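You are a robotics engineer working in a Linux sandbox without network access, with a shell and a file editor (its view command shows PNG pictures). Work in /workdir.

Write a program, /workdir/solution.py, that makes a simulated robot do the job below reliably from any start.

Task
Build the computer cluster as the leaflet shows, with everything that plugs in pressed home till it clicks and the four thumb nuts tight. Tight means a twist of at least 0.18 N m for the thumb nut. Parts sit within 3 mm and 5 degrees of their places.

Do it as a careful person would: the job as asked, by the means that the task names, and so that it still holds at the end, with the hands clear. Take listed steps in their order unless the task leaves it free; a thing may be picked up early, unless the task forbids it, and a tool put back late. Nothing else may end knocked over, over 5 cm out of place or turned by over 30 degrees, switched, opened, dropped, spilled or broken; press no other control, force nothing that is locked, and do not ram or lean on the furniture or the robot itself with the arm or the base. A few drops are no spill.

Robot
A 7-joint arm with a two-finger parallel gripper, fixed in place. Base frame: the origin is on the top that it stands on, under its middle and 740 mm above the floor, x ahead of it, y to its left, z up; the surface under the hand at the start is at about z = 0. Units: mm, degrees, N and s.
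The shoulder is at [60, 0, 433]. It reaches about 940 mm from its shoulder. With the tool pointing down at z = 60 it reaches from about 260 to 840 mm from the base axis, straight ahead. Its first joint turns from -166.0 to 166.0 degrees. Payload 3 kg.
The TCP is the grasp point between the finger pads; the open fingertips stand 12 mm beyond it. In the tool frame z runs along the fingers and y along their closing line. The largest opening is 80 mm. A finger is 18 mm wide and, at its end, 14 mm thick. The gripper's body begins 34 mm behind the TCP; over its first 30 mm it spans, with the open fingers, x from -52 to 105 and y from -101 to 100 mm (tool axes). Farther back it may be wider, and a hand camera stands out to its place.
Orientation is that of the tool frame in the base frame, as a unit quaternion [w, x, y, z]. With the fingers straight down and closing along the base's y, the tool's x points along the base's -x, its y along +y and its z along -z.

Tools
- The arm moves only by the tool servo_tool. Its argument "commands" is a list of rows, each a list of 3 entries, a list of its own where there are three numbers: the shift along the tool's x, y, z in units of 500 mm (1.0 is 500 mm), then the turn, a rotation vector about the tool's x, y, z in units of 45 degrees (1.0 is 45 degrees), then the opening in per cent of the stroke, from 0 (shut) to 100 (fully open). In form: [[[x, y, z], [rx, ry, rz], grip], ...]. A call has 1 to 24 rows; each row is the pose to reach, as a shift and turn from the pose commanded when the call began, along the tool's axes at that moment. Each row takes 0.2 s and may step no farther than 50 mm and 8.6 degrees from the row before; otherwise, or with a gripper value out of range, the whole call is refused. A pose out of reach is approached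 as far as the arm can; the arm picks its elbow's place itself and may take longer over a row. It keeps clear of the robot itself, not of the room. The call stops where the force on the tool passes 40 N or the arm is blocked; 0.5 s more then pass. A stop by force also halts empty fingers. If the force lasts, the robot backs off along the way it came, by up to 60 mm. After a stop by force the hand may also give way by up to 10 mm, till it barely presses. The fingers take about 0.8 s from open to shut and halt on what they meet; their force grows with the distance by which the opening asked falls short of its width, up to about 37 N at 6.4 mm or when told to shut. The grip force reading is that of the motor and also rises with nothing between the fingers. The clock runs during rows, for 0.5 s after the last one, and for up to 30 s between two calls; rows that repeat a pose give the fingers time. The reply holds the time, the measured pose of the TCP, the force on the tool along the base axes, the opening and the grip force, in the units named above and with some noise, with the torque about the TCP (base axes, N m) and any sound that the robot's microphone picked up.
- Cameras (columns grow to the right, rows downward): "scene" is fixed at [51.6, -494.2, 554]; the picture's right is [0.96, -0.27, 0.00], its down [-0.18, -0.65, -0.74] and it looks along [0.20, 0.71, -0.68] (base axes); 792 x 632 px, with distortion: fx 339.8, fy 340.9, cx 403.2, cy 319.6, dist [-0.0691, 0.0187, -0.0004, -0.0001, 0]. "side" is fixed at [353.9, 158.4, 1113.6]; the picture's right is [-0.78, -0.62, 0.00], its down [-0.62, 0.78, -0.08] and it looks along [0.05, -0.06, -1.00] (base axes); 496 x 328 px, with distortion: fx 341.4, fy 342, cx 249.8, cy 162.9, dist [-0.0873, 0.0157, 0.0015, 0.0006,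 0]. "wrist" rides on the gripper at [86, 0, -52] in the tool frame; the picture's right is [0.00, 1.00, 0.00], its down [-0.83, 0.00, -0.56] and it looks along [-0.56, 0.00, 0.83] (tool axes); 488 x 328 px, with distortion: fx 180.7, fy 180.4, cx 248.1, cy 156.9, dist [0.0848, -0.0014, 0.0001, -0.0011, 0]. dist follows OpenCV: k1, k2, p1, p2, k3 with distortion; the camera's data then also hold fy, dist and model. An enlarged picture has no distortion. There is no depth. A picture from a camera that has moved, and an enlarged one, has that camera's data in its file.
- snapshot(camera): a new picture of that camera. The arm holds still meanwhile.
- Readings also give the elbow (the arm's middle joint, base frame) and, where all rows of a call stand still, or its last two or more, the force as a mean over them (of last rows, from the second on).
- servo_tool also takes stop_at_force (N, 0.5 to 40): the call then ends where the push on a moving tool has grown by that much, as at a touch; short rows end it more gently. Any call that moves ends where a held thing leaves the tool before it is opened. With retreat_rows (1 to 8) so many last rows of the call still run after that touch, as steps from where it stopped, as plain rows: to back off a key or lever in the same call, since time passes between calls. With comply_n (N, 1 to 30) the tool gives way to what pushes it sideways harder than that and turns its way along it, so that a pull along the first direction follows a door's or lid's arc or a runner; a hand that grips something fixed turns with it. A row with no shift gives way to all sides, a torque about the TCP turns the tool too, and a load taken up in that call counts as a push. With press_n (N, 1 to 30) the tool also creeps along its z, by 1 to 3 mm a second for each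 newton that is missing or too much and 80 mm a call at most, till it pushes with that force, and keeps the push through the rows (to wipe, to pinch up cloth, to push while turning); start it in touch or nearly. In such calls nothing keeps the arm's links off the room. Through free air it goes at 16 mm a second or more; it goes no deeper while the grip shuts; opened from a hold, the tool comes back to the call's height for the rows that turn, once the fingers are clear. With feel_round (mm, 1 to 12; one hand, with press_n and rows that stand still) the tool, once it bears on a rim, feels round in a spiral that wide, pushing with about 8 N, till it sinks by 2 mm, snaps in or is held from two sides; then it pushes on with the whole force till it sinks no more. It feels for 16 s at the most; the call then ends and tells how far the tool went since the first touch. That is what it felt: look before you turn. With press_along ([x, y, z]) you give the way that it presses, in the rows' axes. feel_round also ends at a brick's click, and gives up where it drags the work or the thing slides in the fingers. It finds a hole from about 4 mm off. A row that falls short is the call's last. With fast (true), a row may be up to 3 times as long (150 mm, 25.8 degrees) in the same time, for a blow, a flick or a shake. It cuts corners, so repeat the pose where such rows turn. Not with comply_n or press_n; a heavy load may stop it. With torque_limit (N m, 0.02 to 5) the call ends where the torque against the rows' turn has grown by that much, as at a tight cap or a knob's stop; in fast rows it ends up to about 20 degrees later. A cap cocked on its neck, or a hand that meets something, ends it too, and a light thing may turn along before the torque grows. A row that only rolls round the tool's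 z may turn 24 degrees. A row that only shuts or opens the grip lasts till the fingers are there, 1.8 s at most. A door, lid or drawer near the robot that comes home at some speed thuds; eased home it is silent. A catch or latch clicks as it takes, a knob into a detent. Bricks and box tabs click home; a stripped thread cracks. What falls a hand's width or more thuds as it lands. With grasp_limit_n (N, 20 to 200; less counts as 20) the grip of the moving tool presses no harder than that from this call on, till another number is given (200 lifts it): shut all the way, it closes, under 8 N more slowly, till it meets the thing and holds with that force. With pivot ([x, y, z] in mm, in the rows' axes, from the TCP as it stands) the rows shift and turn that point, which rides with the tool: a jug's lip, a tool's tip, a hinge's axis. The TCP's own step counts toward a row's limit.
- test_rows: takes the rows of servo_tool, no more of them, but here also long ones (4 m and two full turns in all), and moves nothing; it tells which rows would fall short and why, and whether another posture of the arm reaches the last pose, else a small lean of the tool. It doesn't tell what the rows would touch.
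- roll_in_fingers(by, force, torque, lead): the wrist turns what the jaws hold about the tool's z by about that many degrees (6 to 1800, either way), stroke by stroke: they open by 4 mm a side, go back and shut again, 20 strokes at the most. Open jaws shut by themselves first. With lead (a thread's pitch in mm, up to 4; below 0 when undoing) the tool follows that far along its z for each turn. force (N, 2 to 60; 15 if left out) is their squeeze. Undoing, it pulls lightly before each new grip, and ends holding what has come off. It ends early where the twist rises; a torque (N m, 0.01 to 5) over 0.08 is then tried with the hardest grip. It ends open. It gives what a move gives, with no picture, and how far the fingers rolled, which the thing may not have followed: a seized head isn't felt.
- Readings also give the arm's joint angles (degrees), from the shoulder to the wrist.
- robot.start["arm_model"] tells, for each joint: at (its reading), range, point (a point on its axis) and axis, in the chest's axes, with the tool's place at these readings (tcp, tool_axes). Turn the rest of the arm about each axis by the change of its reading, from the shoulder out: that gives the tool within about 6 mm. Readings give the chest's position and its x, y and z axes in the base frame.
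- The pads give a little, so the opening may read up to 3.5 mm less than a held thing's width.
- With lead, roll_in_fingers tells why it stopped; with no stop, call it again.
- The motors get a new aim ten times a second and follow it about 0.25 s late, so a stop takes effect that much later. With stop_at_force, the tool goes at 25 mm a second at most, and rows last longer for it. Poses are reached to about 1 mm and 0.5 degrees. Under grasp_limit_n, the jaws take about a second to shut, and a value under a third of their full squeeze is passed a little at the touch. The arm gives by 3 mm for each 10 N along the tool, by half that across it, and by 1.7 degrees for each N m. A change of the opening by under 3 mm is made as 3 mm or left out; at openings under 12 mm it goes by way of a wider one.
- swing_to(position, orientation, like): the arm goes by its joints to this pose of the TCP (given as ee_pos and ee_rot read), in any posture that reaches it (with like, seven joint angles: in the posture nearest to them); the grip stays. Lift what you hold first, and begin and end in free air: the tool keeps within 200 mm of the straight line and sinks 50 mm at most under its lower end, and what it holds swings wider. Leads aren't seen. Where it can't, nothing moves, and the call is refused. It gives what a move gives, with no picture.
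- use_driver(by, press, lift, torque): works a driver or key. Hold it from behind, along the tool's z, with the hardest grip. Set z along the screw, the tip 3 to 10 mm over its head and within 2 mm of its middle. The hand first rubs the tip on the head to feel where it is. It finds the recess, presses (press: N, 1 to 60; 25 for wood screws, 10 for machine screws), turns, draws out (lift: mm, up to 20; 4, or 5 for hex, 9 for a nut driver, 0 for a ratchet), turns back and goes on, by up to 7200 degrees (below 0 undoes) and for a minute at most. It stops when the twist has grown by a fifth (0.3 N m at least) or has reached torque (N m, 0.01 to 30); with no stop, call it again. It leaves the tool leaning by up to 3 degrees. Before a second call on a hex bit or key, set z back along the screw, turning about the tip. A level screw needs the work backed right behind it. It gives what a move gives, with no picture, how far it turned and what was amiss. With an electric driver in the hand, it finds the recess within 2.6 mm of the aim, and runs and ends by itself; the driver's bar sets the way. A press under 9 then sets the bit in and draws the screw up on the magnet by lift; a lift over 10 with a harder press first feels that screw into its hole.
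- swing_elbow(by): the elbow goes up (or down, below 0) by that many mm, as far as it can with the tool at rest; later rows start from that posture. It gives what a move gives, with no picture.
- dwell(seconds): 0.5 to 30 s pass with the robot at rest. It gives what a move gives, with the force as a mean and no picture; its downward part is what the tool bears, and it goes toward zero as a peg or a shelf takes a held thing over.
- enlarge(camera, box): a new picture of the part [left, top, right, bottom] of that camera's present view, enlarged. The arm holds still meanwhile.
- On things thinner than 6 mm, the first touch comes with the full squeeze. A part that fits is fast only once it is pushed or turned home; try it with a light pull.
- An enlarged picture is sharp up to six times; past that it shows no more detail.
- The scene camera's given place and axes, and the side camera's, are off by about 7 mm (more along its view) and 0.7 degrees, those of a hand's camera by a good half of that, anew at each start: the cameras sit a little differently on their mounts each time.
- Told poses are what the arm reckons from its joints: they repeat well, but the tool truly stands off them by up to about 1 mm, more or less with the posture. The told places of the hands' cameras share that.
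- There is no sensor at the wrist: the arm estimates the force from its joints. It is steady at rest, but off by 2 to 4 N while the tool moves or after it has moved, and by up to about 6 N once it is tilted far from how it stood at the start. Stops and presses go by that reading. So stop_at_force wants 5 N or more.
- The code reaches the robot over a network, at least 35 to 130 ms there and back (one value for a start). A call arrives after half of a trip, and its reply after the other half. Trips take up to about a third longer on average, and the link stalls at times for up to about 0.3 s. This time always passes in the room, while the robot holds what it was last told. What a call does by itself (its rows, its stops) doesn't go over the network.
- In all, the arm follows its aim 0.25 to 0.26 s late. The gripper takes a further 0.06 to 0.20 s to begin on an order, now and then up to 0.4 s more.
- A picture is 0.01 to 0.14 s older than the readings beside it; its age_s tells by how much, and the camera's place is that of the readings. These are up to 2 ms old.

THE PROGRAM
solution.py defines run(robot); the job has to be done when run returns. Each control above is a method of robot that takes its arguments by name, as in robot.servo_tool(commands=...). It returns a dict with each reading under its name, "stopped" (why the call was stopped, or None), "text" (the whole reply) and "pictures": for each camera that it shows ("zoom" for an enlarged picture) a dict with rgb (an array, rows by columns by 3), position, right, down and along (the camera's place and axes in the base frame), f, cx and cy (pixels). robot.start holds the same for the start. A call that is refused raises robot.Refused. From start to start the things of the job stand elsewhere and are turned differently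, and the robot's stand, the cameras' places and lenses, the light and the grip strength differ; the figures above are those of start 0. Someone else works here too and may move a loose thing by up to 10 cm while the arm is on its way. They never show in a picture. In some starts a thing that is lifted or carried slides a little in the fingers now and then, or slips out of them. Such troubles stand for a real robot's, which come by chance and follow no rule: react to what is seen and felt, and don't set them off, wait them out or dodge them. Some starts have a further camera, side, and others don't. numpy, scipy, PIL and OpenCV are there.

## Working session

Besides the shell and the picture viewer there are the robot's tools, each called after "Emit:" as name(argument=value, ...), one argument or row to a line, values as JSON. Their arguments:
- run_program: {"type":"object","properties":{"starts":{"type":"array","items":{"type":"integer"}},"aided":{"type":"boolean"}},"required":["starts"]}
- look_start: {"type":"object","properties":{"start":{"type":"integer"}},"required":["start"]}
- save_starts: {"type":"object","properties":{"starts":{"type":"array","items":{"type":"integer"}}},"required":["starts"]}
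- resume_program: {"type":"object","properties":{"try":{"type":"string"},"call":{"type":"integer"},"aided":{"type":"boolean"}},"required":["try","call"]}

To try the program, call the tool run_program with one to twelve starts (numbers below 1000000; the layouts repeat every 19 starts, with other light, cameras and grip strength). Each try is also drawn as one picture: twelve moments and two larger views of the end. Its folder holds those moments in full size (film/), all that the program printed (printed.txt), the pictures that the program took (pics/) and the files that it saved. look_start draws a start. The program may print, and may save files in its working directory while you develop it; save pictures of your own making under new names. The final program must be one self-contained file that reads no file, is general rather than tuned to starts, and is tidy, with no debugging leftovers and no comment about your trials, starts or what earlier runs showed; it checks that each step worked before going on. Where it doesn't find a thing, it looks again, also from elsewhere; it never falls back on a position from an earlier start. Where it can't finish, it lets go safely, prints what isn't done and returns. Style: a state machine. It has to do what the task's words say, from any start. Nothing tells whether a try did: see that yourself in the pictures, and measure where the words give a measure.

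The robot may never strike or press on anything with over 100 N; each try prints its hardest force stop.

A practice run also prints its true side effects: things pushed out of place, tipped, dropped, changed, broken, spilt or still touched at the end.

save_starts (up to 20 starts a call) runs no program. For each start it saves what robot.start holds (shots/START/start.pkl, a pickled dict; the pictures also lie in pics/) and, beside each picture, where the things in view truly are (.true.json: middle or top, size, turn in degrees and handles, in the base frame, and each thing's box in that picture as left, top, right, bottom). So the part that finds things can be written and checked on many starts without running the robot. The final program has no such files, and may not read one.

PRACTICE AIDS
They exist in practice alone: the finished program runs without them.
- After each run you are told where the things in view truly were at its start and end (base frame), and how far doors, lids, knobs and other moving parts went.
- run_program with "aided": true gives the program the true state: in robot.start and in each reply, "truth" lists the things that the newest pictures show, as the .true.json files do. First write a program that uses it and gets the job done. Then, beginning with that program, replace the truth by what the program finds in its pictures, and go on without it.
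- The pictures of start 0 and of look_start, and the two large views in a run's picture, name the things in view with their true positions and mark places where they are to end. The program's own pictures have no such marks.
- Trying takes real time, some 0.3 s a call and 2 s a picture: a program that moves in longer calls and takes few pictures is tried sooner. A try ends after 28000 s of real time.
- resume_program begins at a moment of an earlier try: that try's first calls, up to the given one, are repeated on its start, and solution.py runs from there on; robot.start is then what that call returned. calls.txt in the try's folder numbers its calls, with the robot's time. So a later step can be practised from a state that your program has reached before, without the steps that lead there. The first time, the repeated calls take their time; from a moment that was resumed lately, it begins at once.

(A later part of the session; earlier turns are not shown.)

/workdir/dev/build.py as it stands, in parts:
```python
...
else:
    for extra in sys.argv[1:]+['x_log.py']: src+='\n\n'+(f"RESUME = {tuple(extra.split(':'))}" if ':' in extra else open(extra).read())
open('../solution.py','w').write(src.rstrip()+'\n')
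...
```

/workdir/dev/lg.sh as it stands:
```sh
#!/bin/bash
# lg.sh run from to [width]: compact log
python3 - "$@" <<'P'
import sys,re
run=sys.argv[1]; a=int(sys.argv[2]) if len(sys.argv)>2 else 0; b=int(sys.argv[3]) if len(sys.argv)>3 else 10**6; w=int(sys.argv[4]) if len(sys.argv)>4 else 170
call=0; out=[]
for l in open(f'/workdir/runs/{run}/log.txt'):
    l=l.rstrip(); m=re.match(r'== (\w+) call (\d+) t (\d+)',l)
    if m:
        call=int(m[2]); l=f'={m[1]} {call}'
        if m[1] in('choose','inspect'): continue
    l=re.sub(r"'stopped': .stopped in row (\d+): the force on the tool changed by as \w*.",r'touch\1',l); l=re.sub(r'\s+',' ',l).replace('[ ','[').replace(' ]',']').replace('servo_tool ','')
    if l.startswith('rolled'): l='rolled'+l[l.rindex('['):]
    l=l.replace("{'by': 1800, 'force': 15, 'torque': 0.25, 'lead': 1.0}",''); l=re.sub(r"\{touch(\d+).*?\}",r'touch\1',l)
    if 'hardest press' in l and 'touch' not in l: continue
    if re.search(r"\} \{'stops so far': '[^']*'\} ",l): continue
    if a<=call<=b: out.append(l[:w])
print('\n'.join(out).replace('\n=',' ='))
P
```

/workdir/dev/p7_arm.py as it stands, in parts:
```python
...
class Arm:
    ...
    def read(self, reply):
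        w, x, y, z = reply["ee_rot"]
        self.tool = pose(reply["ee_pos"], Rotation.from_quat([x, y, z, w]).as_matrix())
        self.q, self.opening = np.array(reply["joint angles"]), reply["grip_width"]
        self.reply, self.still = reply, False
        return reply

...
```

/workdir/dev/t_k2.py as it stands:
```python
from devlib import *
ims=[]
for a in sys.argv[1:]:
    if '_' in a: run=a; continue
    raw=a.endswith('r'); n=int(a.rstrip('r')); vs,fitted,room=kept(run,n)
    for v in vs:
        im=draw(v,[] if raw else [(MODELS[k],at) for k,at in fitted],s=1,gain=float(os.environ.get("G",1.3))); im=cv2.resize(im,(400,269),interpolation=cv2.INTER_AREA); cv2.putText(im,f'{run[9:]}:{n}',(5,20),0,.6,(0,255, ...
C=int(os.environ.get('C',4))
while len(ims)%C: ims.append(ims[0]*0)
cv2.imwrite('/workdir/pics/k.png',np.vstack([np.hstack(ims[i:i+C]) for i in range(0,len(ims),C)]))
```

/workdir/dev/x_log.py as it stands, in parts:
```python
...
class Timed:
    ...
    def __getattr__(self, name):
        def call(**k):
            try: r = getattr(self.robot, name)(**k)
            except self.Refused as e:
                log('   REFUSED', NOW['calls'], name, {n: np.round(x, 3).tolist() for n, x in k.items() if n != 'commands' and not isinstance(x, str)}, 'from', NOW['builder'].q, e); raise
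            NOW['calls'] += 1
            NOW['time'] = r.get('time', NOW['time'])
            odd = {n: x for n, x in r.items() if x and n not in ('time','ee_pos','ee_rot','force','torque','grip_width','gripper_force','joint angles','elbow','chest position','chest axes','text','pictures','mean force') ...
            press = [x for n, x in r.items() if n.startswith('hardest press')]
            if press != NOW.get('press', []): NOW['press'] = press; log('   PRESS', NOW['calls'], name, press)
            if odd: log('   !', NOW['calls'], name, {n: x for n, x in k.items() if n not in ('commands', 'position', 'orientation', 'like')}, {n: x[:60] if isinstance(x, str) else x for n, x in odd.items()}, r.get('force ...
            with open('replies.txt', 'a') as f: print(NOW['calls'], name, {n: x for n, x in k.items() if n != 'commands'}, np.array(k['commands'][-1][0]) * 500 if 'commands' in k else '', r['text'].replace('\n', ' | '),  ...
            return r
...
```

```bash
cd /workdir/dev; cat p6_plan.py
```

```text
# ----------------------------------------------------------------------------- grips and moves

HALF_TURNS = [UPRIGHT, turn(EZ, 180)]
SPINS = [turn(EZ, yaw) for yaw in range(0, 360, 30)]
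LEANS = [UPRIGHT] + [turn(spin[:3, 0], lean) for lean in (20, 40) for spin in SPINS[::2]]
ALIKE = {"fuse": HALF_TURNS, "deck": HALF_TURNS, "nut": SPINS, "spacer": SPINS}

# the blocks by which things can be held, each with the axis along which the jaws close
HOLDS = {
    "card": [(MODELS["red"].solids[0], 1), (MODELS["red"].solids[0], 2), (MODELS["red"].solids[1], 1),
             (Solid((-0.75, 12.2), (-22, 22), (20, 35.8)), 0)],
    **{kind: [(body, 0), (body, 1), (Solid((tab.lo[0], tab.hi[0]), (-8, 8), (tab.lo[2], body.hi[2])), 2)]
       for kind in ("drive", "power", "fuse") for body, tab in [MODELS[kind].solids[:2]]},
    "spacer": [(Solid((-3, 3), (-7.5, 7.5), (0, 60)), 1)], "nut": [(Solid((-3, 3), (-12.7, 12.7), (5, 16)), 1)],
    "board": [(solid, 0) for solid in MODELS["board"].solids if solid.colour in ("blue", "yellow")],
    "deck": [(MODELS["deck"].solids[0], 0)],
}
HOLDERS = {**{colour: {"card tray": CARD_HOLDERS} for colour in CARD_COLOURS},
           "drive": {"card tray": DRIVE_HOLDERS, "power tray": [POWER_HOLDER]}, "power": {"power tray": [POWER_HOLDER]},
           "fuse": {"card tray": CARD_HOLDERS, "power tray": [FUSE_HOLDER]}}
PLAY, CLOSEST, HOVER, DROP, DRAG = 3.5, 1.0, 50.0, 2.5, 110.0
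IN_THE_WAY = 5.0
CAMERA = np.array([86.0, 0.0, -52.0])


def alike(kind):
    return np.array(ALIKE.get(kind, [UPRIGHT]))


def guises(thing):
    """The poses that a thing may as well be said to have. Round things get a level y axis."""
    at = thing.at
    if thing.kind in ("spacer", "nut"):
        at = at @ turn(EZ, heading(at[2, :2]))
    ends = [at, at @ shift(z=60) @ turn(EX, 180)] if thing.kind == "spacer" else [at]
    return np.vstack([end @ alike(thing.kind) for end in ends if end[2, 2] > -0.5 or len(ends) == 1])


class Grips:
    """Ways to hold a thing: the tool's poses in its frame, the widths held, costs, and a number for each direction."""

    def __init__(self, tools, widths, costs, families):
        self.tools, self.widths, self.costs, self.families = (np.array(v) for v in (tools, widths, costs, families))

    def only(self, rows):
        return Grips(self.tools[rows], self.widths[rows], self.costs[rows], self.families[rows])


def grips_of(kind, ends):
    """The grips on a kind of thing that come from above at each end of a move.

    Good ones cover much of a block's face and lie near the thing's middle; a plate has to hang in balance.
    """
    pad, found = lattice(spread(-9, 9, 2.5), [0], spread(-5.5, FINGERTIP, 2.5)), []
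    ups = [np.vstack([site.poses[:, 2, :3] for site in sites]) for sites in ends]
    for (block, axis), tilt in itertools.product(HOLDS["card" if kind in CARD_COLOURS else kind], range(0, 360, 5)):
        frame, half = pose(block.middle, np.roll(AXES, axis - 1, 0)), np.roll(block.half, 1 - axis)
        hand = frame @ turn(EY, tilt)
        if any((up @ hand[:3, 2]).min() > -np.cos(np.radians(sites[0].steepest)) for up, sites in zip(ups, ends)):
            continue
        tip, ticks = carry(turn(EY, tilt), [(-9, 0, FINGERTIP), (9, 0, FINGERTIP)]), []
        for k in (0, 2):  # from where the fingertips nearly reach the block's far side
            way, step = np.sign(tip[:, k].sum()), np.clip(half[k] / 4, 1.2, 3.5)
            deepest = half[k] - 1.6 - (way * tip[:, k]).max() if abs(tip[:, k].mean()) > 5 and half[k] > 3 else 0
            ticks.append((way or 1) * deepest + step * np.arange(-24, 25))
        places = lattice(ticks[0], [0], ticks[1])
        places = places[(np.abs(places) < half + 12).all(1)]
        points = places[:, None] + carry(turn(EY, tilt), pad)
        touch = (0.5 + (half - np.abs(points))[..., ::2] / 2.4).clip(0, 1).prod(-1)
        area = touch.mean(1) * 18 * 17.5
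        centres = np.einsum("np,npa->na", touch, points) / (touch.sum(1, keepdims=True) + 1e-6)
        lever = np.linalg.norm((carry(frame, centres) - MODELS[kind].middle) * [1, 5 if kind in FURNITURE else 1, 1], axis=1)
        astray = np.linalg.norm(centres - points.mean(1), axis=1)
        cost, good = 60 / (area + 1) + (lever / 30) ** 2 + (astray / 14) ** 2, area > 14
        for side in HALF_TURNS[:1 if kind in ALIKE and axis < 2 else 2]:
            tools = np.tile(np.float32(hand @ side), (good.sum(), 1, 1))
            tools[:, :3, 3] = carry(frame, places[good])
            found.append((tools, np.full(len(tools), 2 * half[1]), cost[good], np.full(len(tools), len(found))))
    return Grips(*map(np.concatenate, zip(*found))) if found else None


def way_up(tools):
    """The direction in which the fingers leave a thing: as nearly upward as runs along their pads."""
    return unit(EZ - tools[..., :3, 1] * tools[..., 2, 1:2])


def tightness(gap, blocked=np.inf):
    return np.where(gap < CLOSEST, blocked, np.exp(-np.maximum(gap - CLOSEST, 0) / 2.5))


class Site:
    """Somewhere for a thing to be: poses in a host's frame or on the table.

    depth tells how deep it goes in there, roll how far the hand has to turn it either way, and play how far
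    each finger stands off it when the jaws are open.
    """

    def __init__(self, use, host, poses, depth=0.0, cost=0.0, roll=0.0):
        self.use, self.host, self.local, self.depth, self.cost, self.roll = use, host, np.array(poses), depth, cost, roll
        self.steepest, self.easy_tilt = (4, 17) if roll else (32, 17) if use == "goal" else (68, 65)
        self.play = PLAY / 2 if host and not roll else PLAY

    @property
    def poses(self):
        return self.host.at @ self.local if self.host else self.local


class End:
    """One end of a move: what each grip costs in each pose of the thing there, as far as that has been checked."""

    def __init__(self, room, thing, sites, grips, near, fixed):
        self.room, self.thing, self.grips, self.near, self.fixed = room, thing, grips, near, fixed
        self.sites = [site for site in sites for _ in site.local]
        self.poses = np.vstack([site.poses for site in sites])
        self.plain = np.array([self.plain_cost(site, at) for site, at in zip(self.sites, self.poses)], np.float32)
        self.tight, self.effort = np.full_like(self.plain, -1), np.full_like(self.plain, 0.45)
        self.cost = self.plain
        self.blockers, self.postures = {}, {}
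        self.others = [other for other in room.but(thing) if other.distance(self.poses[:, :3, 3]).min() < 200]

    def plain_cost(self, site, at):
        """What the hand's tilt, its nearness to the table and, where it rolls, its being off the axis cost."""
        rows = np.float32(at[2]) @ self.grips.tools
        tilt, cost = np.degrees(np.arccos(np.clip(-rows[:, 2], -1, 1))), np.full(len(rows), np.inf)
        for width in np.unique(self.grips.widths):
            fit = (tilt < site.steepest) & (self.grips.widths == width)
            floor = (rows[fit, :3] @ hand_at(round(width + 2 * site.play, 1)).corners.T).min(1, initial=1e3) + rows[fit, 3]
            cost[fit] = site.cost + tightness(floor) + (tilt[fit] / site.easy_tilt) ** 2
        pressed = site.use == "goal" and self.thing.kind in PLUGS
        return cost + (site.roll / 5 + pressed / 70) * (self.grips.tools[:, :2, 3] ** 2).sum(1)

    def least_costs(self, guess):
        """Each grip's cost in its best pose; guess stands for the clearance of directions that weren't looked at."""
        self.cost = self.plain + np.where(self.tight < 0, np.float32(guess), self.tight) + self.effort
        return self.cost.min(0)

    def paths(self, places, rows):
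        """The tool's poses from above down to the grip, and through its rolls there."""
        tools = self.poses[places] @ self.grips.tools[rows]
        rise = np.array([self.sites[k].depth for k in places])[:, None] + HOVER
        paths = np.repeat(tools[:, None], 5, 1)
        paths[..., :3, 3] += (rise * [1, 0.55, 0.28, 0.1, 0])[..., None] * way_up(tools)[:, None]
        roll = self.sites[0].roll
        rolls = [tools[:, None] @ turn(EZ, roll * part) for part in (0.5, 1, 0.5, 0, -0.5, -1, -0.5, 0) if roll]
        return np.hstack([paths, *rolls])

    def gaps(self, place, row):
        """How near the hand and the thing come to each other thing on the way."""
        path, site, model = self.paths([place], [row])[0], self.sites[place], self.thing.model
        opening, others = round(self.grips.widths[row] + 2 * site.play, 1), self.others
        gaps = {other: gap.min() for other, gap in self.room.hand_gaps(path, opening, others, 12).items()}
        if site.use != "here":
            others = [other for other in others if other.loose or site.use == "table"]
            for other, gap in self.room.load_gaps(model, path @ inverse(self.grips.tools[row]), others, 12).items():
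                gaps[other] = min(gaps.get(other, FAR), gap.min())
        gaps = {other: gap - (other.doubt if other else 0) for other, gap in gaps.items()}
        own = hand_at(opening).distance(carry(inverse(path[2:5]) @ self.poses[place], model.shell)).min()
        in_hand = len(self.grips.tools) == 1
        return {**gaps, self.thing: FAR if own > site.play - 0.5 else max(own, CLOSEST) if in_hand else own}

    def check_clearance(self, rows):
        """Checks some grips; the others of their direction can have at most as much more room as they lie apart."""
        new = [key for key in zip(self.cost[:, rows].argmin(0), rows) if key not in self.blockers]
        for place, row in new:
            kin = np.flatnonzero(self.grips.families == self.grips.families[row])
            off = np.linalg.norm(self.grips.tools[kin, :3, 3] - self.grips.tools[row, :3, 3], axis=1)
            gaps = self.gaps(place, row)
            movable = [other for other in gaps if other not in (None, self.thing, *self.fixed) and other.loose]
            least = sum(tightness(gap + off, IN_THE_WAY if other in movable else np.inf) for other, gap in gaps.items())
            self.tight[place, kin] = np.maximum(self.tight[place, kin], least + 0.25)
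            self.tight[place, row] = least[kin == row][0]
            self.blockers[place, row] = [other for other in movable if gaps[other] < CLOSEST]
        return len(new)

    def check_reach(self, rows):
        """Checks the first of some grips, and those whose direction is new; each stands for all of its direction."""
        keys, families = list(zip(self.cost[:, rows].argmin(0), rows)), self.grips.families
        known = {(place, families[row]) for place, row in self.postures}
        new = [key for key in keys if key not in self.postures and (key == keys[0] or (key[0], families[key[1]]) not in known)]
        if new:
            paths = self.paths(*map(list, zip(*new)))
            for (place, row), path, q, cost in zip(new, paths, *self.room.follow(paths[:, ::2], self.near)):
                mouth = carry(self.poses[place], (self.sites[place].depth - 6) * EZ + lattice([-4, 4], [-8, 8], [8]))
                screens = [other for other in self.others if other.kind not in FURNITURE]
                eye = carry(path[2], CAMERA)
                blind = self.room.hidden(mouth, eye, screens).mean() + max(0, 1 - 2 * unit(eye - mouth.mean(0))[2])
                self.postures[place, row] = q
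                self.effort[place, families == families[row]] = 0.4 * cost + 1.5 * blind * bool(self.sites[place].host)
        return len(new)

    def stop(self, row):
        """The best way to use this grip, or None if that has yet to be checked."""
        place = self.cost[:, row].argmin()
        q, blockers = self.postures.get((place, row)), self.blockers.get((place, row))
        return None if q is None or blockers is None else Stop(self.sites[place], self.poses[place], q, blockers)


Stop = namedtuple("Stop", "site at q blockers")
Move = namedtuple("Move", "cost grip width stops")


def plan(room, thing, ends, near, limit, fixed, grips=None):
    """The cheapest grip that works at each end of a move; an end is a list of sites. None if none costs under limit.

    Loose things may be in its way, but not the fixed ones. Grips like those that have failed cost more.
    """
    grips = all(ends) and (grips or grips_of(thing.kind, ends))
    if not grips:
        return None
    for sites in ends:
        grips = grips.only(np.isfinite(End(room, thing, sites, grips, near, fixed).plain.min(0)))
    for failed in thing.failed:
        grips.costs += 0.7 * np.exp(-np.linalg.norm((grips.tools - failed)[:, :3] * [3, 3, 3, 0.1], axis=(1, 2)))
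    ends = [End(room, thing, sites, grips, near, fixed) for sites in ends]
    for tries in range(1000):
        hopeful = grips.costs + sum(end.least_costs(0.3) for end in ends)
        total = grips.costs + sum(end.least_costs(0.3 + tries / 60) for end in ends)
        rows = np.flatnonzero(hopeful < limit)
        rows = rows[np.argsort(total[rows])]
        if not len(rows):
            break
        best, stops = rows[0], [end.stop(rows[0]) for end in ends]
        if all(stops):
            return Move(total[best], np.float64(grips.tools[best]), grips.widths[best], stops)
        leaders = rows[np.sort(np.unique(grips.families[rows], return_index=True)[1])]
        if not any(end.check_clearance(leaders[:1]) for end in ends):
            any(end.check_reach(leaders[:12]) for end in ends)
    return None


def holders(room, thing):
    """The holders that a plug-in part can stand in. It is let go a little above their rims."""
    return [Site("holder", tray, [shift(*place, HOLDER_TOP + DROP) @ side for side in HALF_TURNS], -thing.model.lo[2] - DROP, 2.5)
            for kind, places in HOLDERS.get(thing.kind, {}).items() for tray in room.of(kind) for place in places]


def handiness(room, things, places):
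    """How good places on the table are for taking something from among these things, and the space there."""
    out = (places - room.chain.shoulder) * [1, 1, 0]
    marks = places + 10 * EZ - np.multiply.outer([0, 70], unit(out))
    space = np.min([thing.distance(marks + height * EZ).min(0) for thing in things for height in (0, 70)], axis=0)
    space = np.minimum(space, room.wall_gap(places) - 100)
    reach = np.linalg.norm(out, axis=1)
    return 10 + np.minimum(space, 120) / 20 - np.abs(reach - 510) / 120 - (reach - 740).clip(0) / 12, space


def handy_poses(room, thing, rest, place):
    """Poses of a thing at a place; a plug-in part that lies is turned so that the hand can come at it aslant."""
    poses = np.array([resting(thing.model, spin @ rest, place[None])[0] for spin in SPINS])
    if thing.kind not in PLUGS or abs(rest[2, 2]) > 0.5:
        return poses[::3]
    paths = np.array([[pointing(place + height * EZ, heading(at[:, 2]), -50) for height in (70, 15)] for at in poses])
    gaps = np.min([*room.hand_gaps(paths[:, 1], 50, room.but(thing)).values()], axis=0)
    cost = room.follow(paths, HOME)[1] + tightness(gaps - 10, IN_THE_WAY)
    return poses[np.argsort(cost)[:max(1, min(3, (cost < cost.min() + 1).sum()))]]


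def free_spots(room, thing, cost, grips):
    """Sites on the bare table where a thing is easy to take again; in the hand it may also be set down as it hangs."""
    places = room.places(25, 40 + thing.model.radius)
    (worth, space), way = handiness(room, room.but(thing), places), np.linalg.norm(places - thing.middle, axis=1)
    worth = (worth - way / 500) * (space > thing.model.radius + 10) * (way > 60 * thing.moves)
    rests = [(rest, 2.5 * (k > 0)) for k, rest in enumerate(rests_of(thing.kind)) if k == 0 or abs(rest[2, 2]) < 0.5]
    rests += [(DOWN @ pose(axes=grips.tools[0, :3, :3].T), 12)] if grips else []
    return [Site("table", None, handy_poses(room, thing, rest, places[k]), cost=cost + extra)
            for k in peaks(places[:, None], worth, 150, 2) for rest, extra in rests]


def next_move(room, thing, goals, near, fixed=(), grips=None):
    """The move that gets a thing on its way to one of the goals: there, into a holder or to a better spot.

    Without goals it only gets out of the way. With grips it is in the hand already.
    """
    start = [] if grips else [[Site("here", None, guises(thing))]]
    detour = {"fuse": 9, "drive": 7}.get(thing.kind, 6 if thing.kind in PLUGS else 3.5) + 3 * thing.moves
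    best = None
    for sites in (goals, holders(room, thing) if (goals or grips) and not thing.site else []) * (not thing.doubt):
        best = plan(room, thing, start + [sites], near, best.cost if best else 24, fixed, grips) or best
    if (not best or best.cost > detour + 1) and (thing.moves < 3 or grips or not goals):
        spots = free_spots(room, thing, detour if goals else 0, grips)
        best = plan(room, thing, start + [spots], near, best.cost if best else 34, fixed, grips) or best
    return best


def takeable(room, thing, near, by=0):
    """Whether a thing can be taken where it lies, or would lie after some shift."""
    here = Site("here", None, guises(Thing(thing.kind, moved(thing.at, by))))
    return bool(plan(room, thing, [[here]], near, 12, ()))


def cornered(room, thing, near):
    """Whether a part can't be taken from where it lies once the cluster stands on the base."""
    later = copy(room)
    later.things = [*room.things, Thing("cluster", room.of("base")[0].at)]
    return not takeable(later, thing, near)


def way_out(room, thing, near):
    """The straight shift over the table that brings a thing to the handiest place where it can be taken."""
    runs = []
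    for yaw in range(0, 360, 5):
        places = np.outer(np.linspace(0, DRAG, 23), turn(EZ, yaw)[:3, 0])
        gaps = room.load_gaps(thing.model, np.array([moved(thing.at, by) for by in places]), room.but(thing)).values()
        runs.append(places[np.all([gap > min(gap[0] - 1, 2) for gap in gaps], axis=0).cumprod().sum() - 1])
    runs = np.array(runs)
    worth = sum(handiness(room, room.of("stand", "leaflet"), thing.middle * [1, 1, 0] + share * runs)[0] for share in (0.5, 1))
    runs = runs[peaks(runs[:, None], 100 + worth + np.linalg.norm(runs, axis=1) / 20, 25, 12)]
    return next((run for run in runs if takeable(room, thing, near, run)), runs[0])


def drag_paths(thing, run, trials):
    """Paths of the shut hand down onto a thing's top and on along a run.

    A trial holds the side to which the hand leans, its lean and its roll, its share of the run, and where it touches.
    """
    (side, lean, roll, share), body = trials.T[:4], thing.model.solids[0]
    tools = np.tile(DOWN, (len(trials), 1, 1))
    tools[:, :3, :3] = Rotation.from_euler("ZYZ", np.c_[side, lean, roll - side], degrees=True).as_matrix() @ DOWN[:3, :3]
    tips = carry(tools, np.vstack([finger.corners for finger in hand_at(0.0).fingers]))
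    low = tips[..., 2:] < tips[..., 2:].min(1, keepdims=True) + 1
    touch = carry(thing.at, body.middle + (body.half - 3.5) * trials[:, 4:]) * [1, 1, 0] + thing.corners[:, 2].max() * EZ
    tools[:, :3, 3] = touch - (tips * low).sum(1) / low.sum(1)
    paths = np.repeat(tools[:, None], 6, 1)
    paths[..., :3, 3] += np.outer([HOVER / 2, 10, 0, 0, 0, 0], EZ) + np.multiply.outer(np.outer(share, [0, 0, 0, 1, 2, 3]) / 3, run)
    return paths


def plan_drag(room, thing, near):
    """A path and a posture for the shut fingertips to drag a thing some way out, or None. The best trials breed new ones."""
    def gaps_of(paths):
        gaps = [np.min([*room.hand_gaps(tools, 0.0, room.but(thing), 12).values(), lowest(tools, hand_at(0.0).corners)], axis=0)
                for tools in paths.reshape(-1, 500, 4, 4)]
        return np.reshape(gaps, (len(paths), -1)).min(1)

    run, random = way_out(room, thing, near), np.random.default_rng(thing.drags)
    lo, hi = np.array([(-180, 540), (0, 62), (-180, 540), (0, 1), *[(-1, 1)] * 3]).T
    trials = random.uniform(lo, hi, (16000, 7)) * [1, 1, 1, 0.2, 1, 1, 1]
    for stage in range(11):  # the first ones only seek room to touch the thing
        paths, lengths = drag_paths(thing, run, trials), trials[:, 3] * np.linalg.norm(run) * (stage > 3)
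        gaps = gaps_of(paths if stage > 3 else paths[:, 2])
        scores = 100 + np.sqrt(lengths) / 3 + np.minimum(gaps, 12) / 8 - np.maximum(3 - gaps, 0) - trials[:, 1] / 30
        scores -= (trials[:, 4:] ** 2).sum(1) / 8
        best = peaks(carry(paths[:, 2], [(0, 100, -60), (100, 0, -60)]), scores, 30 / (1 + stage), 50)
        changes = random.normal(size=(500, 7)) * [6, 3, 6, 0.3 * (stage > 2), 0.5, 0.5, 0.5] * random.random((500, 1))
        trials = (trials[np.resize(best, 500)] + changes).clip(lo, hi)
    q, effort = room.follow(paths[best], near)
    good = np.flatnonzero((gaps[best] > 2 * CLOSEST) & (lengths[best] > 5) & (effort < np.inf))
    return (paths[best[good[0]]], q[good[0]]) if len(good) else None
```

```bash
cd /workdir/dev; python3 - <<'P'
s=open('x_log.py').read()
s=s.replace("'pictures','mean force')","'pictures','mean force','truth')")
open('x_log.py','w').write(s)
s=open('lg.sh').read()
s=s.replace("    l=l.rstrip(); m=","    if \"{'truth'\" in l: continue\n    l=l.rstrip(); m=")
open('lg.sh','w').write(s)
P
ls /workdir/runs | tail -8; cat x_deck.py; ./lg.sh 026_start35 280 400 150 | head -70
```

```text
024_start36
025_start19
026_start19
026_start21
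026_start32
026_start33
026_start34
026_start35
LIMITS = (32, 8)
OFFS = [(0, 0, 0), (2, 0, 0), (0, -2.5, 0), (0, 0, 0.9), (-2, 2, 0.3)]
_steps, _insert = leaflet_steps, Builder.insert
def leaflet_steps(room):
    s = _steps(room); return [s[0], s[6]]
def insert(self):
    thing = self.load[0]
    if self.stop.site.use != 'goal': return _insert(self)
    n = NOW.get(thing.kind, 0); NOW[thing.kind] = n + 1
    offs = OFFS if thing.kind == 'deck' else OFFS[2:3]
    if n >= len(offs): return _insert(self) if thing.kind == 'board' else None
    good = self.stop; x, y, yaw = offs[n]; self.stop = good._replace(at=good.at @ flat(x, y, 0, yaw))
    try: _insert(self); ok = 'ok'
    except Fault: ok = 'FAIL'
    self.stop = good
    log('TRIAL', thing.kind, offs[n], ok, twist(inverse(good.at) @ self.tool @ inverse(self.load[1])))
    thing.site, thing.doubt, self.misses, self.attempts = None, 0.0, 0, 0
    self.room.uppermost(good.site.host).doubt = 0.0
    self.glide(moved(self.tool, (good.site.depth + 30 - self.standoff()) * EZ), 6)
    return self.align
Builder.insert = insert
=release 280
opened [-1.27 0.43 0.52] [-1.2, -0.4, -0.5]
 travel 0 1
 travel 0 1
 travel 0 1
[31] close deck [197.91 81.22 11.46] 0.66 moved [1.3 0.84] up [-0. 0. 1. -0.04]
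 travel 0 1
 travel 0 1
 travel 0 1
[32] close in site board 0.8 [0.39 -0.77 0.02 -0.02 0.06 -0.15] =pick 300
PICK deck 2.3 w14 tcp[0 4 23] -> goal -10° [198. 81. -0.] -10° [282. 350. 78.]
 travel 0 3
[33] glance deck 0.72 [-0.11 0.2 0.24] [0.1 0.08 -0.19]
at grip [0.15 -0.25 0.77 0.09 0.03 0.16]
[34] note deck 0.54 [-0.01 -0. -0.01 0.01 0.05 -0.03] 13.9 =lift 313
[35] load deck 0.84 [0. 0. -0.] 13.9
[36] note deck 0.59 [-0.19 -0.07 -0.16 0.3 0.13 -0.03] 13.9 =bring 316
 travel 0 3 =align 320
[37] load deck 0.22 [-0. 0. -0.] 13.9 SLID =replan 325 =put_down 325
 ! 326 {'stop_at_force': 8} touch3, {'name': 'spacer tube', 'centre': [366.0, -64.0, 30.0], 'size': [15.0, 15.0, 60.0], 'yaw': -134.0, 'tilt': 0, 'foo
 standoff [-0.88 -0.14 69.55] [-2.5, 1.4, -2.5] =release 327
opened [-12.47 -0.28 -60.92] [-1.7, -0.1, -0.1]
 travel 0 1
 travel 0 1
 travel 0 1
[38] close deck [274.01 349.28 21.47] 0.31 moved [52.35 179.65] up [-0.01 -0.11 0.99 10.03] =search_near 338
 travel 0 1
 travel 0 1
 travel 0 1
 travel 0 1
 travel 0 1
 travel 0 1
[39] hunt [('deck', [279.0, 352.0, 35.0], 0.26), ('deck', [344.0, 405.0, 22.0], 0.04)] =search_table 366
 travel 0 1
 travel 0 1
 travel 0 1
 travel 0 1
 travel 0 1
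 travel 0 1
 travel 0 1
 travel 0 1
 travel 0 1
 travel 0 1
 travel 0 1
 travel 0 1
hunt [('deck', [299.0, 345.0, 13.0], 0.1), ('deck', [276.0, 244.0, 11.0], 0.08)]
```

```bash
cd /workdir/dev; cat p1_models.py | head -230
```

```text
# ----------------------------------------------------------------------------- models

class Solid:
    """A box, or an upright cylinder within that box. One without thickness is a mark on a face."""

    def __init__(self, x, y, z, colour=None, round=False, hard=True, edges=True, corner=1.0, bevel=0.0):
        lo, hi = np.array([r if np.ndim(r) else (r, r) for r in (x, y, z)], float).T
        self.lo, self.hi, self.middle, self.half = lo, hi, (lo + hi) / 2, (hi - lo) / 2
        self.mark = self.half.min() == 0
        self.colour, self.round, self.corner, self.edges, self.bevel = colour, round, corner + bevel, edges, bevel
        self.hard, self.corners = hard and not self.mark, lattice(*zip(lo, hi))
        self.facing = -1 if self.middle[np.argmin(self.half)] < 0 else 1

    def edge_samples(self, step):
        """Rows of point, tangent, the normals of both faces, a cylinder's radius for its outline, and the bevel."""
        rows = []
        if self.round:
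            radius = self.half[0]
            for a in spread(0, 2 * np.pi, min(step / radius, 0.6)):
                out = np.array([np.cos(a), np.sin(a), 0])
                for end in ([1] if self.mark else [-1, 1]):
                    point = self.middle + radius * out + end * self.half[2] * EZ
                    rows.append(np.r_[point, np.cross(EZ, out), end * EZ, EZ if self.mark else out, 0, self.bevel])
            if not self.mark:
                for z, side in lattice(spread(self.lo[2] + 1, self.hi[2] - 1, step), [-radius, radius]):
                    rows.append(np.r_[self.middle[:2], z, EZ, 0 * EZ, 0 * EZ, side, 0])
            return rows
        for k in range(3):
            if self.half[k] < self.corner + 0.7:
                continue
            i, j = (k + 1) % 3, (k + 2) % 3
            for a, b in itertools.product(*([-1, 1] if self.half[n] else [1] for n in (i, j))):
                normals = (a * AXES[i], b * AXES[j])
                if self.mark:
                    normals = (self.facing * AXES[np.argmin(self.half)],) * 2
                for s in spread(self.corner - self.half[k], self.half[k] - self.corner, step):
                    point = self.middle + a * self.half[i] * AXES[i] + b * self.half[j] * AXES[j] + s * AXES[k]
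                    rows.append(np.r_[point, AXES[k], normals[0], normals[1], 0, self.bevel])
        return rows

    def skin_samples(self, step, rim=False):
        """Rows of point and normal all over the surface; with rim, out to the very edges."""
        def ticks(k, step=step):
            if rim:
                return np.linspace(self.lo[k], self.hi[k], int(np.ceil(2 * self.half[k] / step)) + 1)
            return spread(self.lo[k], self.hi[k], min(step, max(self.half[k], 2.5)))

        faces = []
        for k, side in itertools.product(range(3), (-1, 1)):
            if (self.mark and (self.half[k] or side != self.facing)) or (self.round and k < 2):
                continue
            points = lattice(*([self.middle[k] + side * self.half[k]] if n == k else ticks(n) for n in range(3)))
            if self.round:
                points = points[np.linalg.norm((points - self.middle)[:, :2], axis=1) < self.half[0]]
            faces.append(np.c_[points, np.tile(side * AXES[k], (len(points), 1))])
        if self.round and not self.mark:
            a, z = lattice(spread(0, 2 * np.pi, min(step / self.half[0], 0.8)), ticks(2)).T
            out = np.c_[np.cos(a), np.sin(a), 0 * a]
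            faces.append(np.c_[self.middle[:2] + self.half[0] * out[:, :2], z, out])
        return np.vstack(faces)


def about(middle, size):
    return middle - size / 2, middle + size / 2


def cylinder(x, y, diameter, z, colour=None, **more):
    return Solid(about(x, diameter), about(y, diameter), z, colour, round=True, **more)


def slotted(x, y, block, slot, z, colour, inside=None):
    """A socket or a tray's holder: a block with the mouth of a slot on its top."""
    return [Solid(about(x, block[0]), about(y, block[1]), z, colour),
            Solid(about(x, slot[0]), about(y, slot[1]), z[1], inside)]


class Model:
    """The shape and the colours of one kind of thing."""

    def __init__(self, solids, step):
        self.solids, self.step = solids, step
        hard = [s for s in solids if s.hard]
        self.middles, self.halves = np.array([s.middle for s in hard]), np.array([s.half for s in hard])
        self.rounds = np.array([s.round for s in hard])
        self.lo, self.hi = (self.middles - self.halves).min(0), (self.middles + self.halves).max(0)
        self.middle, self.radius = (self.lo + self.hi) / 2, np.linalg.norm(self.hi - self.lo) / 2
        self.corners = lattice(*zip(self.lo, self.hi))
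        self.colours = sorted({s.colour for s in solids if s.colour})

    def distance(self, points):
        """Signed distance of points, given in the model's frame, from its surface."""
        d = np.abs(points[..., None, :] - self.middles)
        d[..., self.rounds, :2] = np.linalg.norm(d[..., self.rounds, :2], axis=-1, keepdims=True) * [1, 0]
        d -= self.halves
        return (np.linalg.norm(np.maximum(d, 0), axis=-1) + np.minimum(d.max(-1), 0)).min(-1)

    def hides(self, points, eye):
        """Which points lie behind the model as seen from eye; all in the model's frame."""
        ray = eye - points
        slope = 1 / np.where(np.abs(ray) < 1e-6, 1e-6, ray)[:, None]
        start = points[:, None] - self.middles
        a, b = (-self.halves - start) * slope, (self.halves - start) * slope
        near, far = np.minimum(a, b).max(-1), np.maximum(a, b).min(-1)
        if self.rounds.any():
            s, r = start[:, self.rounds, :2], ray[:, None, :2]
            rr = (r * r).sum(-1) + 1e-9
            mid = -(s * r).sum(-1) / rr
            room = mid ** 2 - ((s * s).sum(-1) - self.halves[self.rounds, 0] ** 2) / rr
            half = np.sqrt(np.abs(room)) * np.sign(room)
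            near[:, self.rounds] = np.maximum(near[:, self.rounds], mid - half)
            far[:, self.rounds] = np.minimum(far[:, self.rounds], mid + half)
        return ((np.maximum(near, 0) < far) & (near < 1)).any(1)

    @cached_property
    def edges(self):
        rows = np.array([row for s in self.solids if s.edges for row in s.edge_samples(self.step)])
        return rows[(rows[:, 12] != 0) | (self.distance(rows[:, :3] + 0.1 * (rows[:, 6:9] + rows[:, 9:12])) > 0)]

    def edges_from(self, eye):
        """Points and tangents of the edges, which of them an eye sees, and the points lifted off the surface."""
        points, tangents, one, two, radius, bevel = np.split(self.edges, [3, 6, 9, 12, 13], axis=1)
        sight = unit(eye - points)
        side, first, second = unit(np.cross(tangents, sight)), (one * sight).sum(1), (two * sight).sum(1)
        lifted = points + side * radius + 0.1 * (one + two + side * np.sign(radius))
        crest = np.where((first * second < 0)[:, None], side * (side * (one + two)).sum(1, keepdims=True), one + two)
        points = points + side * radius + bevel * (unit(crest) - one - two)
        facing = (np.maximum(first, second) > 0.12) | (radius[:, 0] != 0)
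        facing &= np.abs((tangents * sight).sum(1)) < 0.97
        facing[facing] = ~self.hides(lifted[facing], eye)
        return points, tangents, facing, lifted

    @cached_property
    def skin(self):
        """Points, normals and colours on the faces that show a known colour."""
        rows, colours = [], []
        for k, solid in enumerate(self.solids):
            if solid.colour:
                own = solid.skin_samples(self.step * 1.4)
                own = own[self.distance(own[:, :3] + 0.1 * own[:, 3:]) > 0]
                for mark in self.solids[k + 1:]:
                    if mark.mark:
                        own = own[(np.abs(own[:, :3] - mark.middle) > mark.half + 0.5).any(1)]
                rows.append(own)
                colours += [solid.colour] * len(own)
        rows = np.vstack(rows)
        return rows[:, :3], rows[:, 3:], np.array(colours)

    @lru_cache(maxsize=None)
    def look_from(self, direction, most):
        """What shows from a direction: short pieces of edges as starts and ends, and patches as colour, points and weight."""
        def thinned(points, count):
            points = points[np.random.default_rng(0).permutation(len(points))[:int(count) + 2]]
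            return np.float32(np.c_[points, np.ones(len(points))].T)

        eye = self.middle + unit(direction) * (300 + 2 * self.radius)
        rims, tangents, shown, _ = self.edges_from(eye)
        points, normals, colours = self.skin
        seen = (normals * unit(eye - points)).sum(1) > 0.25
        seen[seen] = ~self.hides((points + 0.1 * normals)[seen], eye)
        names, counts = np.unique(colours[seen], return_counts=True)
        weights = np.minimum(counts, 12) * np.where(names == "pale", 0.4, 1.0) * counts ** 0.25
        patches = [(name, thinned(points[seen & (colours == name)], 0.6 * most * weight), weight)
                   for name, weight in zip(names, weights / max(weights.sum(), 1))]
        most *= 2 if self.radius > 100 else 1
        return thinned(rims[shown], most), thinned((rims + tangents)[shown], most), patches

    @cached_property
    def shell(self):
        """Points all over the surface, for clearances."""
        points = np.vstack([s.skin_samples(np.clip(s.half.max() / 4, 3.5, 14), rim=True)[:, :3]
                            for s in self.solids if s.hard])
        return points[self.distance(points) > -0.3].astype(np.float32)


TABLE, WALL = (1250.0, 750.0), 230.0  # the leaflet stands near the table's middle, about this far from the wall
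CARD_COLOURS = ("red", "yellow", "blue", "purple")
STUDS = lattice([-101.0, 101.0], [-51.0, 51.0])
BOARD_SEAT, STUD_TOP, BOARD_TOP, SOCKET_TOP, HOLDER_TOP, DECK_TOP = 16.0, 90.0, 1.6, 11.6, 14.0, 3.0
CARD_SOCKETS = {colour: (-72.0 + 40 * k, 22.0) for k, colour in enumerate(CARD_COLOURS)}
DRIVE_SOCKETS = [(x, -36.0) for x, _ in CARD_SOCKETS.values()]
POWER_SOCKET, FUSE_SOCKET = (83.0, 14.0), (83.0, -26.0)
CARD_HOLDERS = [(x, 26.2) for x in (-72.0, -24.0, 24.0, 72.0)]
DRIVE_HOLDERS = [(x, -38.0) for x, _ in CARD_HOLDERS]
POWER_HOLDER, FUSE_HOLDER = (94.0, 24.0), (94.0, -30.0)


def card_model(colour):
    """Like all plug-in parts it stands along z with its tab below z = 0. Its fins face +x."""
    fins = [Solid(12.2, about(y, 1.9), (0, 35.8), colour) for y in (-10.6, 0, 10.6)]
    return Model([Solid((0.75, 12.2), (-22.1, 22.1), (0, 35.8), colour), Solid((-0.75, 0.75), (-28, 28), (0, 42), colour),
                  Solid((-0.75, 0.75), (-22.3, 22.3), (-7, 0), "brass"),
                  Solid((-3.7, -0.75), (-20, 20), (4, 23), edges=False)] + fins, 5)


def board_model():
    top = (BOARD_TOP, SOCKET_TOP)
    solids = [Solid((-111, 111), (-61, 61), (0, BOARD_TOP), "green", corner=5)]
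    solids += [cylinder(x, y, 6.6, BOARD_TOP) for x, y in STUDS]
    for colour, (x, y) in CARD_SOCKETS.items():
        solids += slotted(x, y, (13.2, 54), (3.8, 46.5), top, colour)
    for x, y in DRIVE_SOCKETS:
        solids += slotted(x, y, (10.8, 30), (5.3, 22.4), top, "black")
    solids += slotted(*POWER_SOCKET, (14.2, 36.2), (5.5, 27.5), top, "pale")
    return Model(solids + slotted(*FUSE_SOCKET, (10.2, 24.2), (3.5, 17.7), top, "orange"), 8)


def card_tray_model():
    solids = [Solid((-98.3, 98.3), (-61, 61), (1.5, 3.5), "dark", corner=6)]
    for card, drive in zip(CARD_HOLDERS, DRIVE_HOLDERS):
        solids += slotted(*card, (30, 62), (3.1, 46.8), (3.5, HOLDER_TOP), "dark")
        solids += slotted(*drive, (20, 36), (4.2, 21.7), (3.5, HOLDER_TOP), "dark")
    return Model(solids, 8)


def power_tray_model():
    solids = [Solid((-116.3, 116.3), (-55.2, 55.2), (1.5, 3.5), "dark", corner=6)]
    solids += slotted(*POWER_HOLDER, (26, 44), (5.4, 27.8), (3.5, HOLDER_TOP), "dark")
    solids += slotted(*FUSE_HOLDER, (14, 26), (2.2, 18), (3.5, HOLDER_TOP), "dark")
    return Model(solids + [cylinder(x, 28, 5.6, (3.5, 17.5)) for x in (-94, -48, -2, 44)], 6)


def base_model():
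    solids = [Solid((-117.6, 117.6), (-67.8, 67.8), (0.5, 9.5), "steel", corner=8)]
    for x, y in STUDS:
        solids += [cylinder(x, y, 12.7, (9.5, BOARD_SEAT)), cylinder(x, y, 5.4, (BOARD_SEAT, 76)),
                   cylinder(x, y, 6, (76, 87.7)), cylinder(x, y, 3.5, (87.7, STUD_TOP))]
    return Model(solids, 6)


def deck_model():
```

```bash
cd /workdir/dev; sed -n 230,270p p1_models.py; C=3 python3 t_k2.py 026_start35 34 35 36 37 38 ; grep -n "^32[0-9] " /workdir/runs/026_start35/replies.txt | cut -c1-330
```

```text
def deck_model():
    solids = [Solid((-7, 7), (-32, 32), (DECK_TOP, 23), "black", corner=4),
              Solid((-111, 111), (-61, 61), (0, DECK_TOP), "pale", corner=6)]
    solids += [Solid(about(x, 50), (-25, 25), (DECK_TOP, 13), "grille", corner=4) for x in (-54.5, 54.5)]
    return Model(solids + [cylinder(x, y, 6.6, DECK_TOP) for x, y in STUDS], 8)


def leaflet_model():
    """An A3 sheet; y runs up from the middle of its lower edge."""
    cells = [Solid((x, x + 101), (93, 268), 0, corner=3) for x in (-202, -101, 0, 101)]
    drawings = [Solid(about(x, 46), about(y, 16), 0, "green", edges=False) for x, y in ((-48, 222), (52, 208), (153, 208))]
    prop = [Solid((-190, 190), (0.65 * depth, 297 - 1.55 * depth), (-depth, -2), edges=False) for depth in (40, 80, 120)]
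    return Model([Solid((-210, 210), (0, 297), (-2, 0)), *prop, Solid((-202, 202), (8, 181), 0), *cells, *drawings,
                  Solid((39, 158), (13, 84), 0), *(cylinder(x, y, 10, 0, "brass") for x, y in lattice([47, 150], [20, 77]))], 12)


MODELS = {
    **{colour: card_model(colour) for colour in CARD_COLOURS},
    "drive": Model([Solid((-5.1, 5.1), (-14.8, 14.8), (0, 36.1), "pale", bevel=0.8),
                    Solid((-1.1, 1.1), (-10.2, 10.2), (-6, 0), "black", bevel=0.4),
                    *(Solid(x, (-12.05, 12.05), (12.1, 28.2)) for x in (-5.1, 5.1)),
                    *(Solid(x, (-10, 10), (14.5, 25.5), "print", edges=False) for x in (-5.1, 5.1))], 3.5),
    "power": Model([Solid((-10, 10), (-19, 19), (0, 26.5), "pale", bevel=1.2),
                    *(Solid((-1.6, 1.6), y, (-5.7, 0), "black", bevel=0.3) for y in ((-13.4, 3.8), (6.6, 13.4))),
                    Solid((-5, 5), (4, 14), 26.5, "green"),
                    *(Solid(x, (-12, 12), (7, 19), "print", edges=False) for x in (-10, 10))], 3.5),
    "fuse": Model([Solid((-3.4, 3.4), (-9.2, 9.2), (0, 13), "orange"), Solid((-0.5, 0.5), (-8.2, 8.2), (-6, 0), "pale")], 2),
    "spacer": Model([cylinder(0, 0, 15, (0, 60), "black")], 3),
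    "nut": Model([cylinder(0, 0, 25.4, (5, 16), "brass"), cylinder(0, 0, 14, (0, 5), edges=False),
                  cylinder(0, 0, 6.4, 16)], 4),
    "board": board_model(), "deck": deck_model(), "base": base_model(),
    "card tray": card_tray_model(), "power tray": power_tray_model(), "leaflet": leaflet_model(),
    "table": Model([Solid(about(0, TABLE[0]), (WALL - TABLE[1], WALL), z, edges=z == 0) for z in ((-20, 0), 0)], 15),
    "cluster": Model([Solid((-111, 111), (-61, 61), (0, 72))], 12),
    "stand": Model([Solid((-180, 147), (-127, 217), (68, 100)), Solid((-200, -180), (-127, 217), (100, 900))], 12),
}


320:320 swing_to {'position': [285.93772983204406, 349.93933657081766, 163.34533714756014], 'orientation': [np.float64(0.002444079045548846), np.float64(0.9961000571252883), np.float64(0.002086573836107499), np.float64(-0.08817226821536858)], 'like': [36.30085650711036, 14.789321454037749, 18.40608946276028, 148.61164810067538, 
321:321 servo_tool {'stop_at_force': 10} [ 4.74  0.19 24.5 ] time: 399.0 | ee_pos: [286.2, 349.4, 138.4] | ee_rot: [0.002, 0.996, 0.002, -0.088] | force: [-2.2, 0.5, -2.4] | torque: [-0.12, -0.23, 0.16] | grip_width: 13.9 | gripper_force: 45.4 | joint angles: [35.3, 19.7, 18.5, 147.6, 5.3, 20.0, -132.1] | elbow: [192.1, 124.9, 7
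322:322 servo_tool {'stop_at_force': 10} [-0.26 -0.23  0.1 ] time: 400.0 | ee_pos: [286.2, 349.5, 138.5] | ee_rot: [0.002, 0.996, 0.002, -0.088] | force: [-2.2, 0.4, -2.4] | torque: [-0.09, -0.23, 0.17] | grip_width: 13.9 | gripper_force: 45.1 | joint angles: [35.3, 19.7, 18.5, 147.6, 5.3, 20.0, -132.1] | elbow: [192.1, 124.9, 7
323:323 servo_tool {'stop_at_force': 10} [-0.25 -0.13  0.2 ] time: 401.0 | ee_pos: [286.2, 349.5, 138.5] | ee_rot: [0.002, 0.996, 0.002, -0.088] | force: [-2.2, 0.5, -2.4] | torque: [-0.12, -0.23, 0.17] | grip_width: 13.9 | gripper_force: 44.4 | joint angles: [35.3, 19.7, 18.5, 147.6, 5.3, 20.0, -132.1] | elbow: [192.1, 124.9, 7
324:324 servo_tool {} [0. 0. 0.] time: 401.8 | ee_pos: [286.2, 349.5, 138.5] | ee_rot: [0.002, 0.996, 0.002, -0.088] | force: [-2.2, 0.7, -2.6] | mean force: [-2.24, 0.52, -2.37] | torque: [-0.12, -0.23, 0.17] | grip_width: 13.9 | gripper_force: 44.4 | joint angles: [35.3, 19.7, 18.5, 147.6, 5.3, 20.0, -132.1] | elbow: [192.1, 1
325:325 enlarge {'camera': 'wrist', 'box': [12, 16, 476, 328]}  1.11 times; it has an f, cx and cy of its own
326:326 servo_tool {'stop_at_force': 8} [ 18.81  -0.42 105.59] time: 405.2 | ee_pos: [286.0, 350.4, 92.8] | ee_rot: [0.005, 0.996, 0.004, -0.088] | force: [-2.5, 1.4, -2.5] | torque: [-0.18, -0.23, 0.19] | grip_width: 13.9 | gripper_force: 45.3 | joint angles: [37.8, 28.2, 15.3, 144.9, 1.5, 14.5, -130.0] | elbow: [219.8, 151.8, 
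327:327 servo_tool {'press_n': 10, 'press_along': [0.17537089880886295, -0.009257842310619813, 0.9844589073225573]} [0. 0. 0.] time: 410.6 | ee_pos: [284.6, 349.9, 85.1] | ee_rot: [0.009, 0.997, 0.005, -0.083] | force: [-9.2, -1.6, 6.6] | mean force: [-8.02, -1.96, 5.9] | torque: [-0.12, -0.74, 0.34] | grip_width: 13.9 | gripper
328:328 servo_tool {} [0. 0. 0.] time: 412.4 | ee_pos: [284.6, 350.0, 85.4] | ee_rot: [0.01, 0.997, 0.004, -0.082] | force: [-1.7, -0.1, -0.1] | mean force: [-1.78, -0.11, -0.31] | torque: [-0.05, -0.2, 0.17] | grip_width: 20.9 | gripper_force: 0.1 | joint angles: [39.8, 29.4, 13.7, 144.6, 0.2, 13.5, -128.6] | elbow: [220.1, 159
329:329 servo_tool {} [ -8.17   0.   -49.33] time: 413.8 | ee_pos: [286.0, 349.4, 132.2] | ee_rot: [0.002, 0.996, 0.001, -0.086] | force: [-2.4, -0.5, -2.4] | torque: [0.01, -0.33, 0.11] | grip_width: 20.9 | gripper_force: 0.1 | joint angles: [34.5, 20.9, 19.0, 147.4, 3.1, 18.9, -130.4] | elbow: [198.0, 127.0, 699.9] | joints al
```

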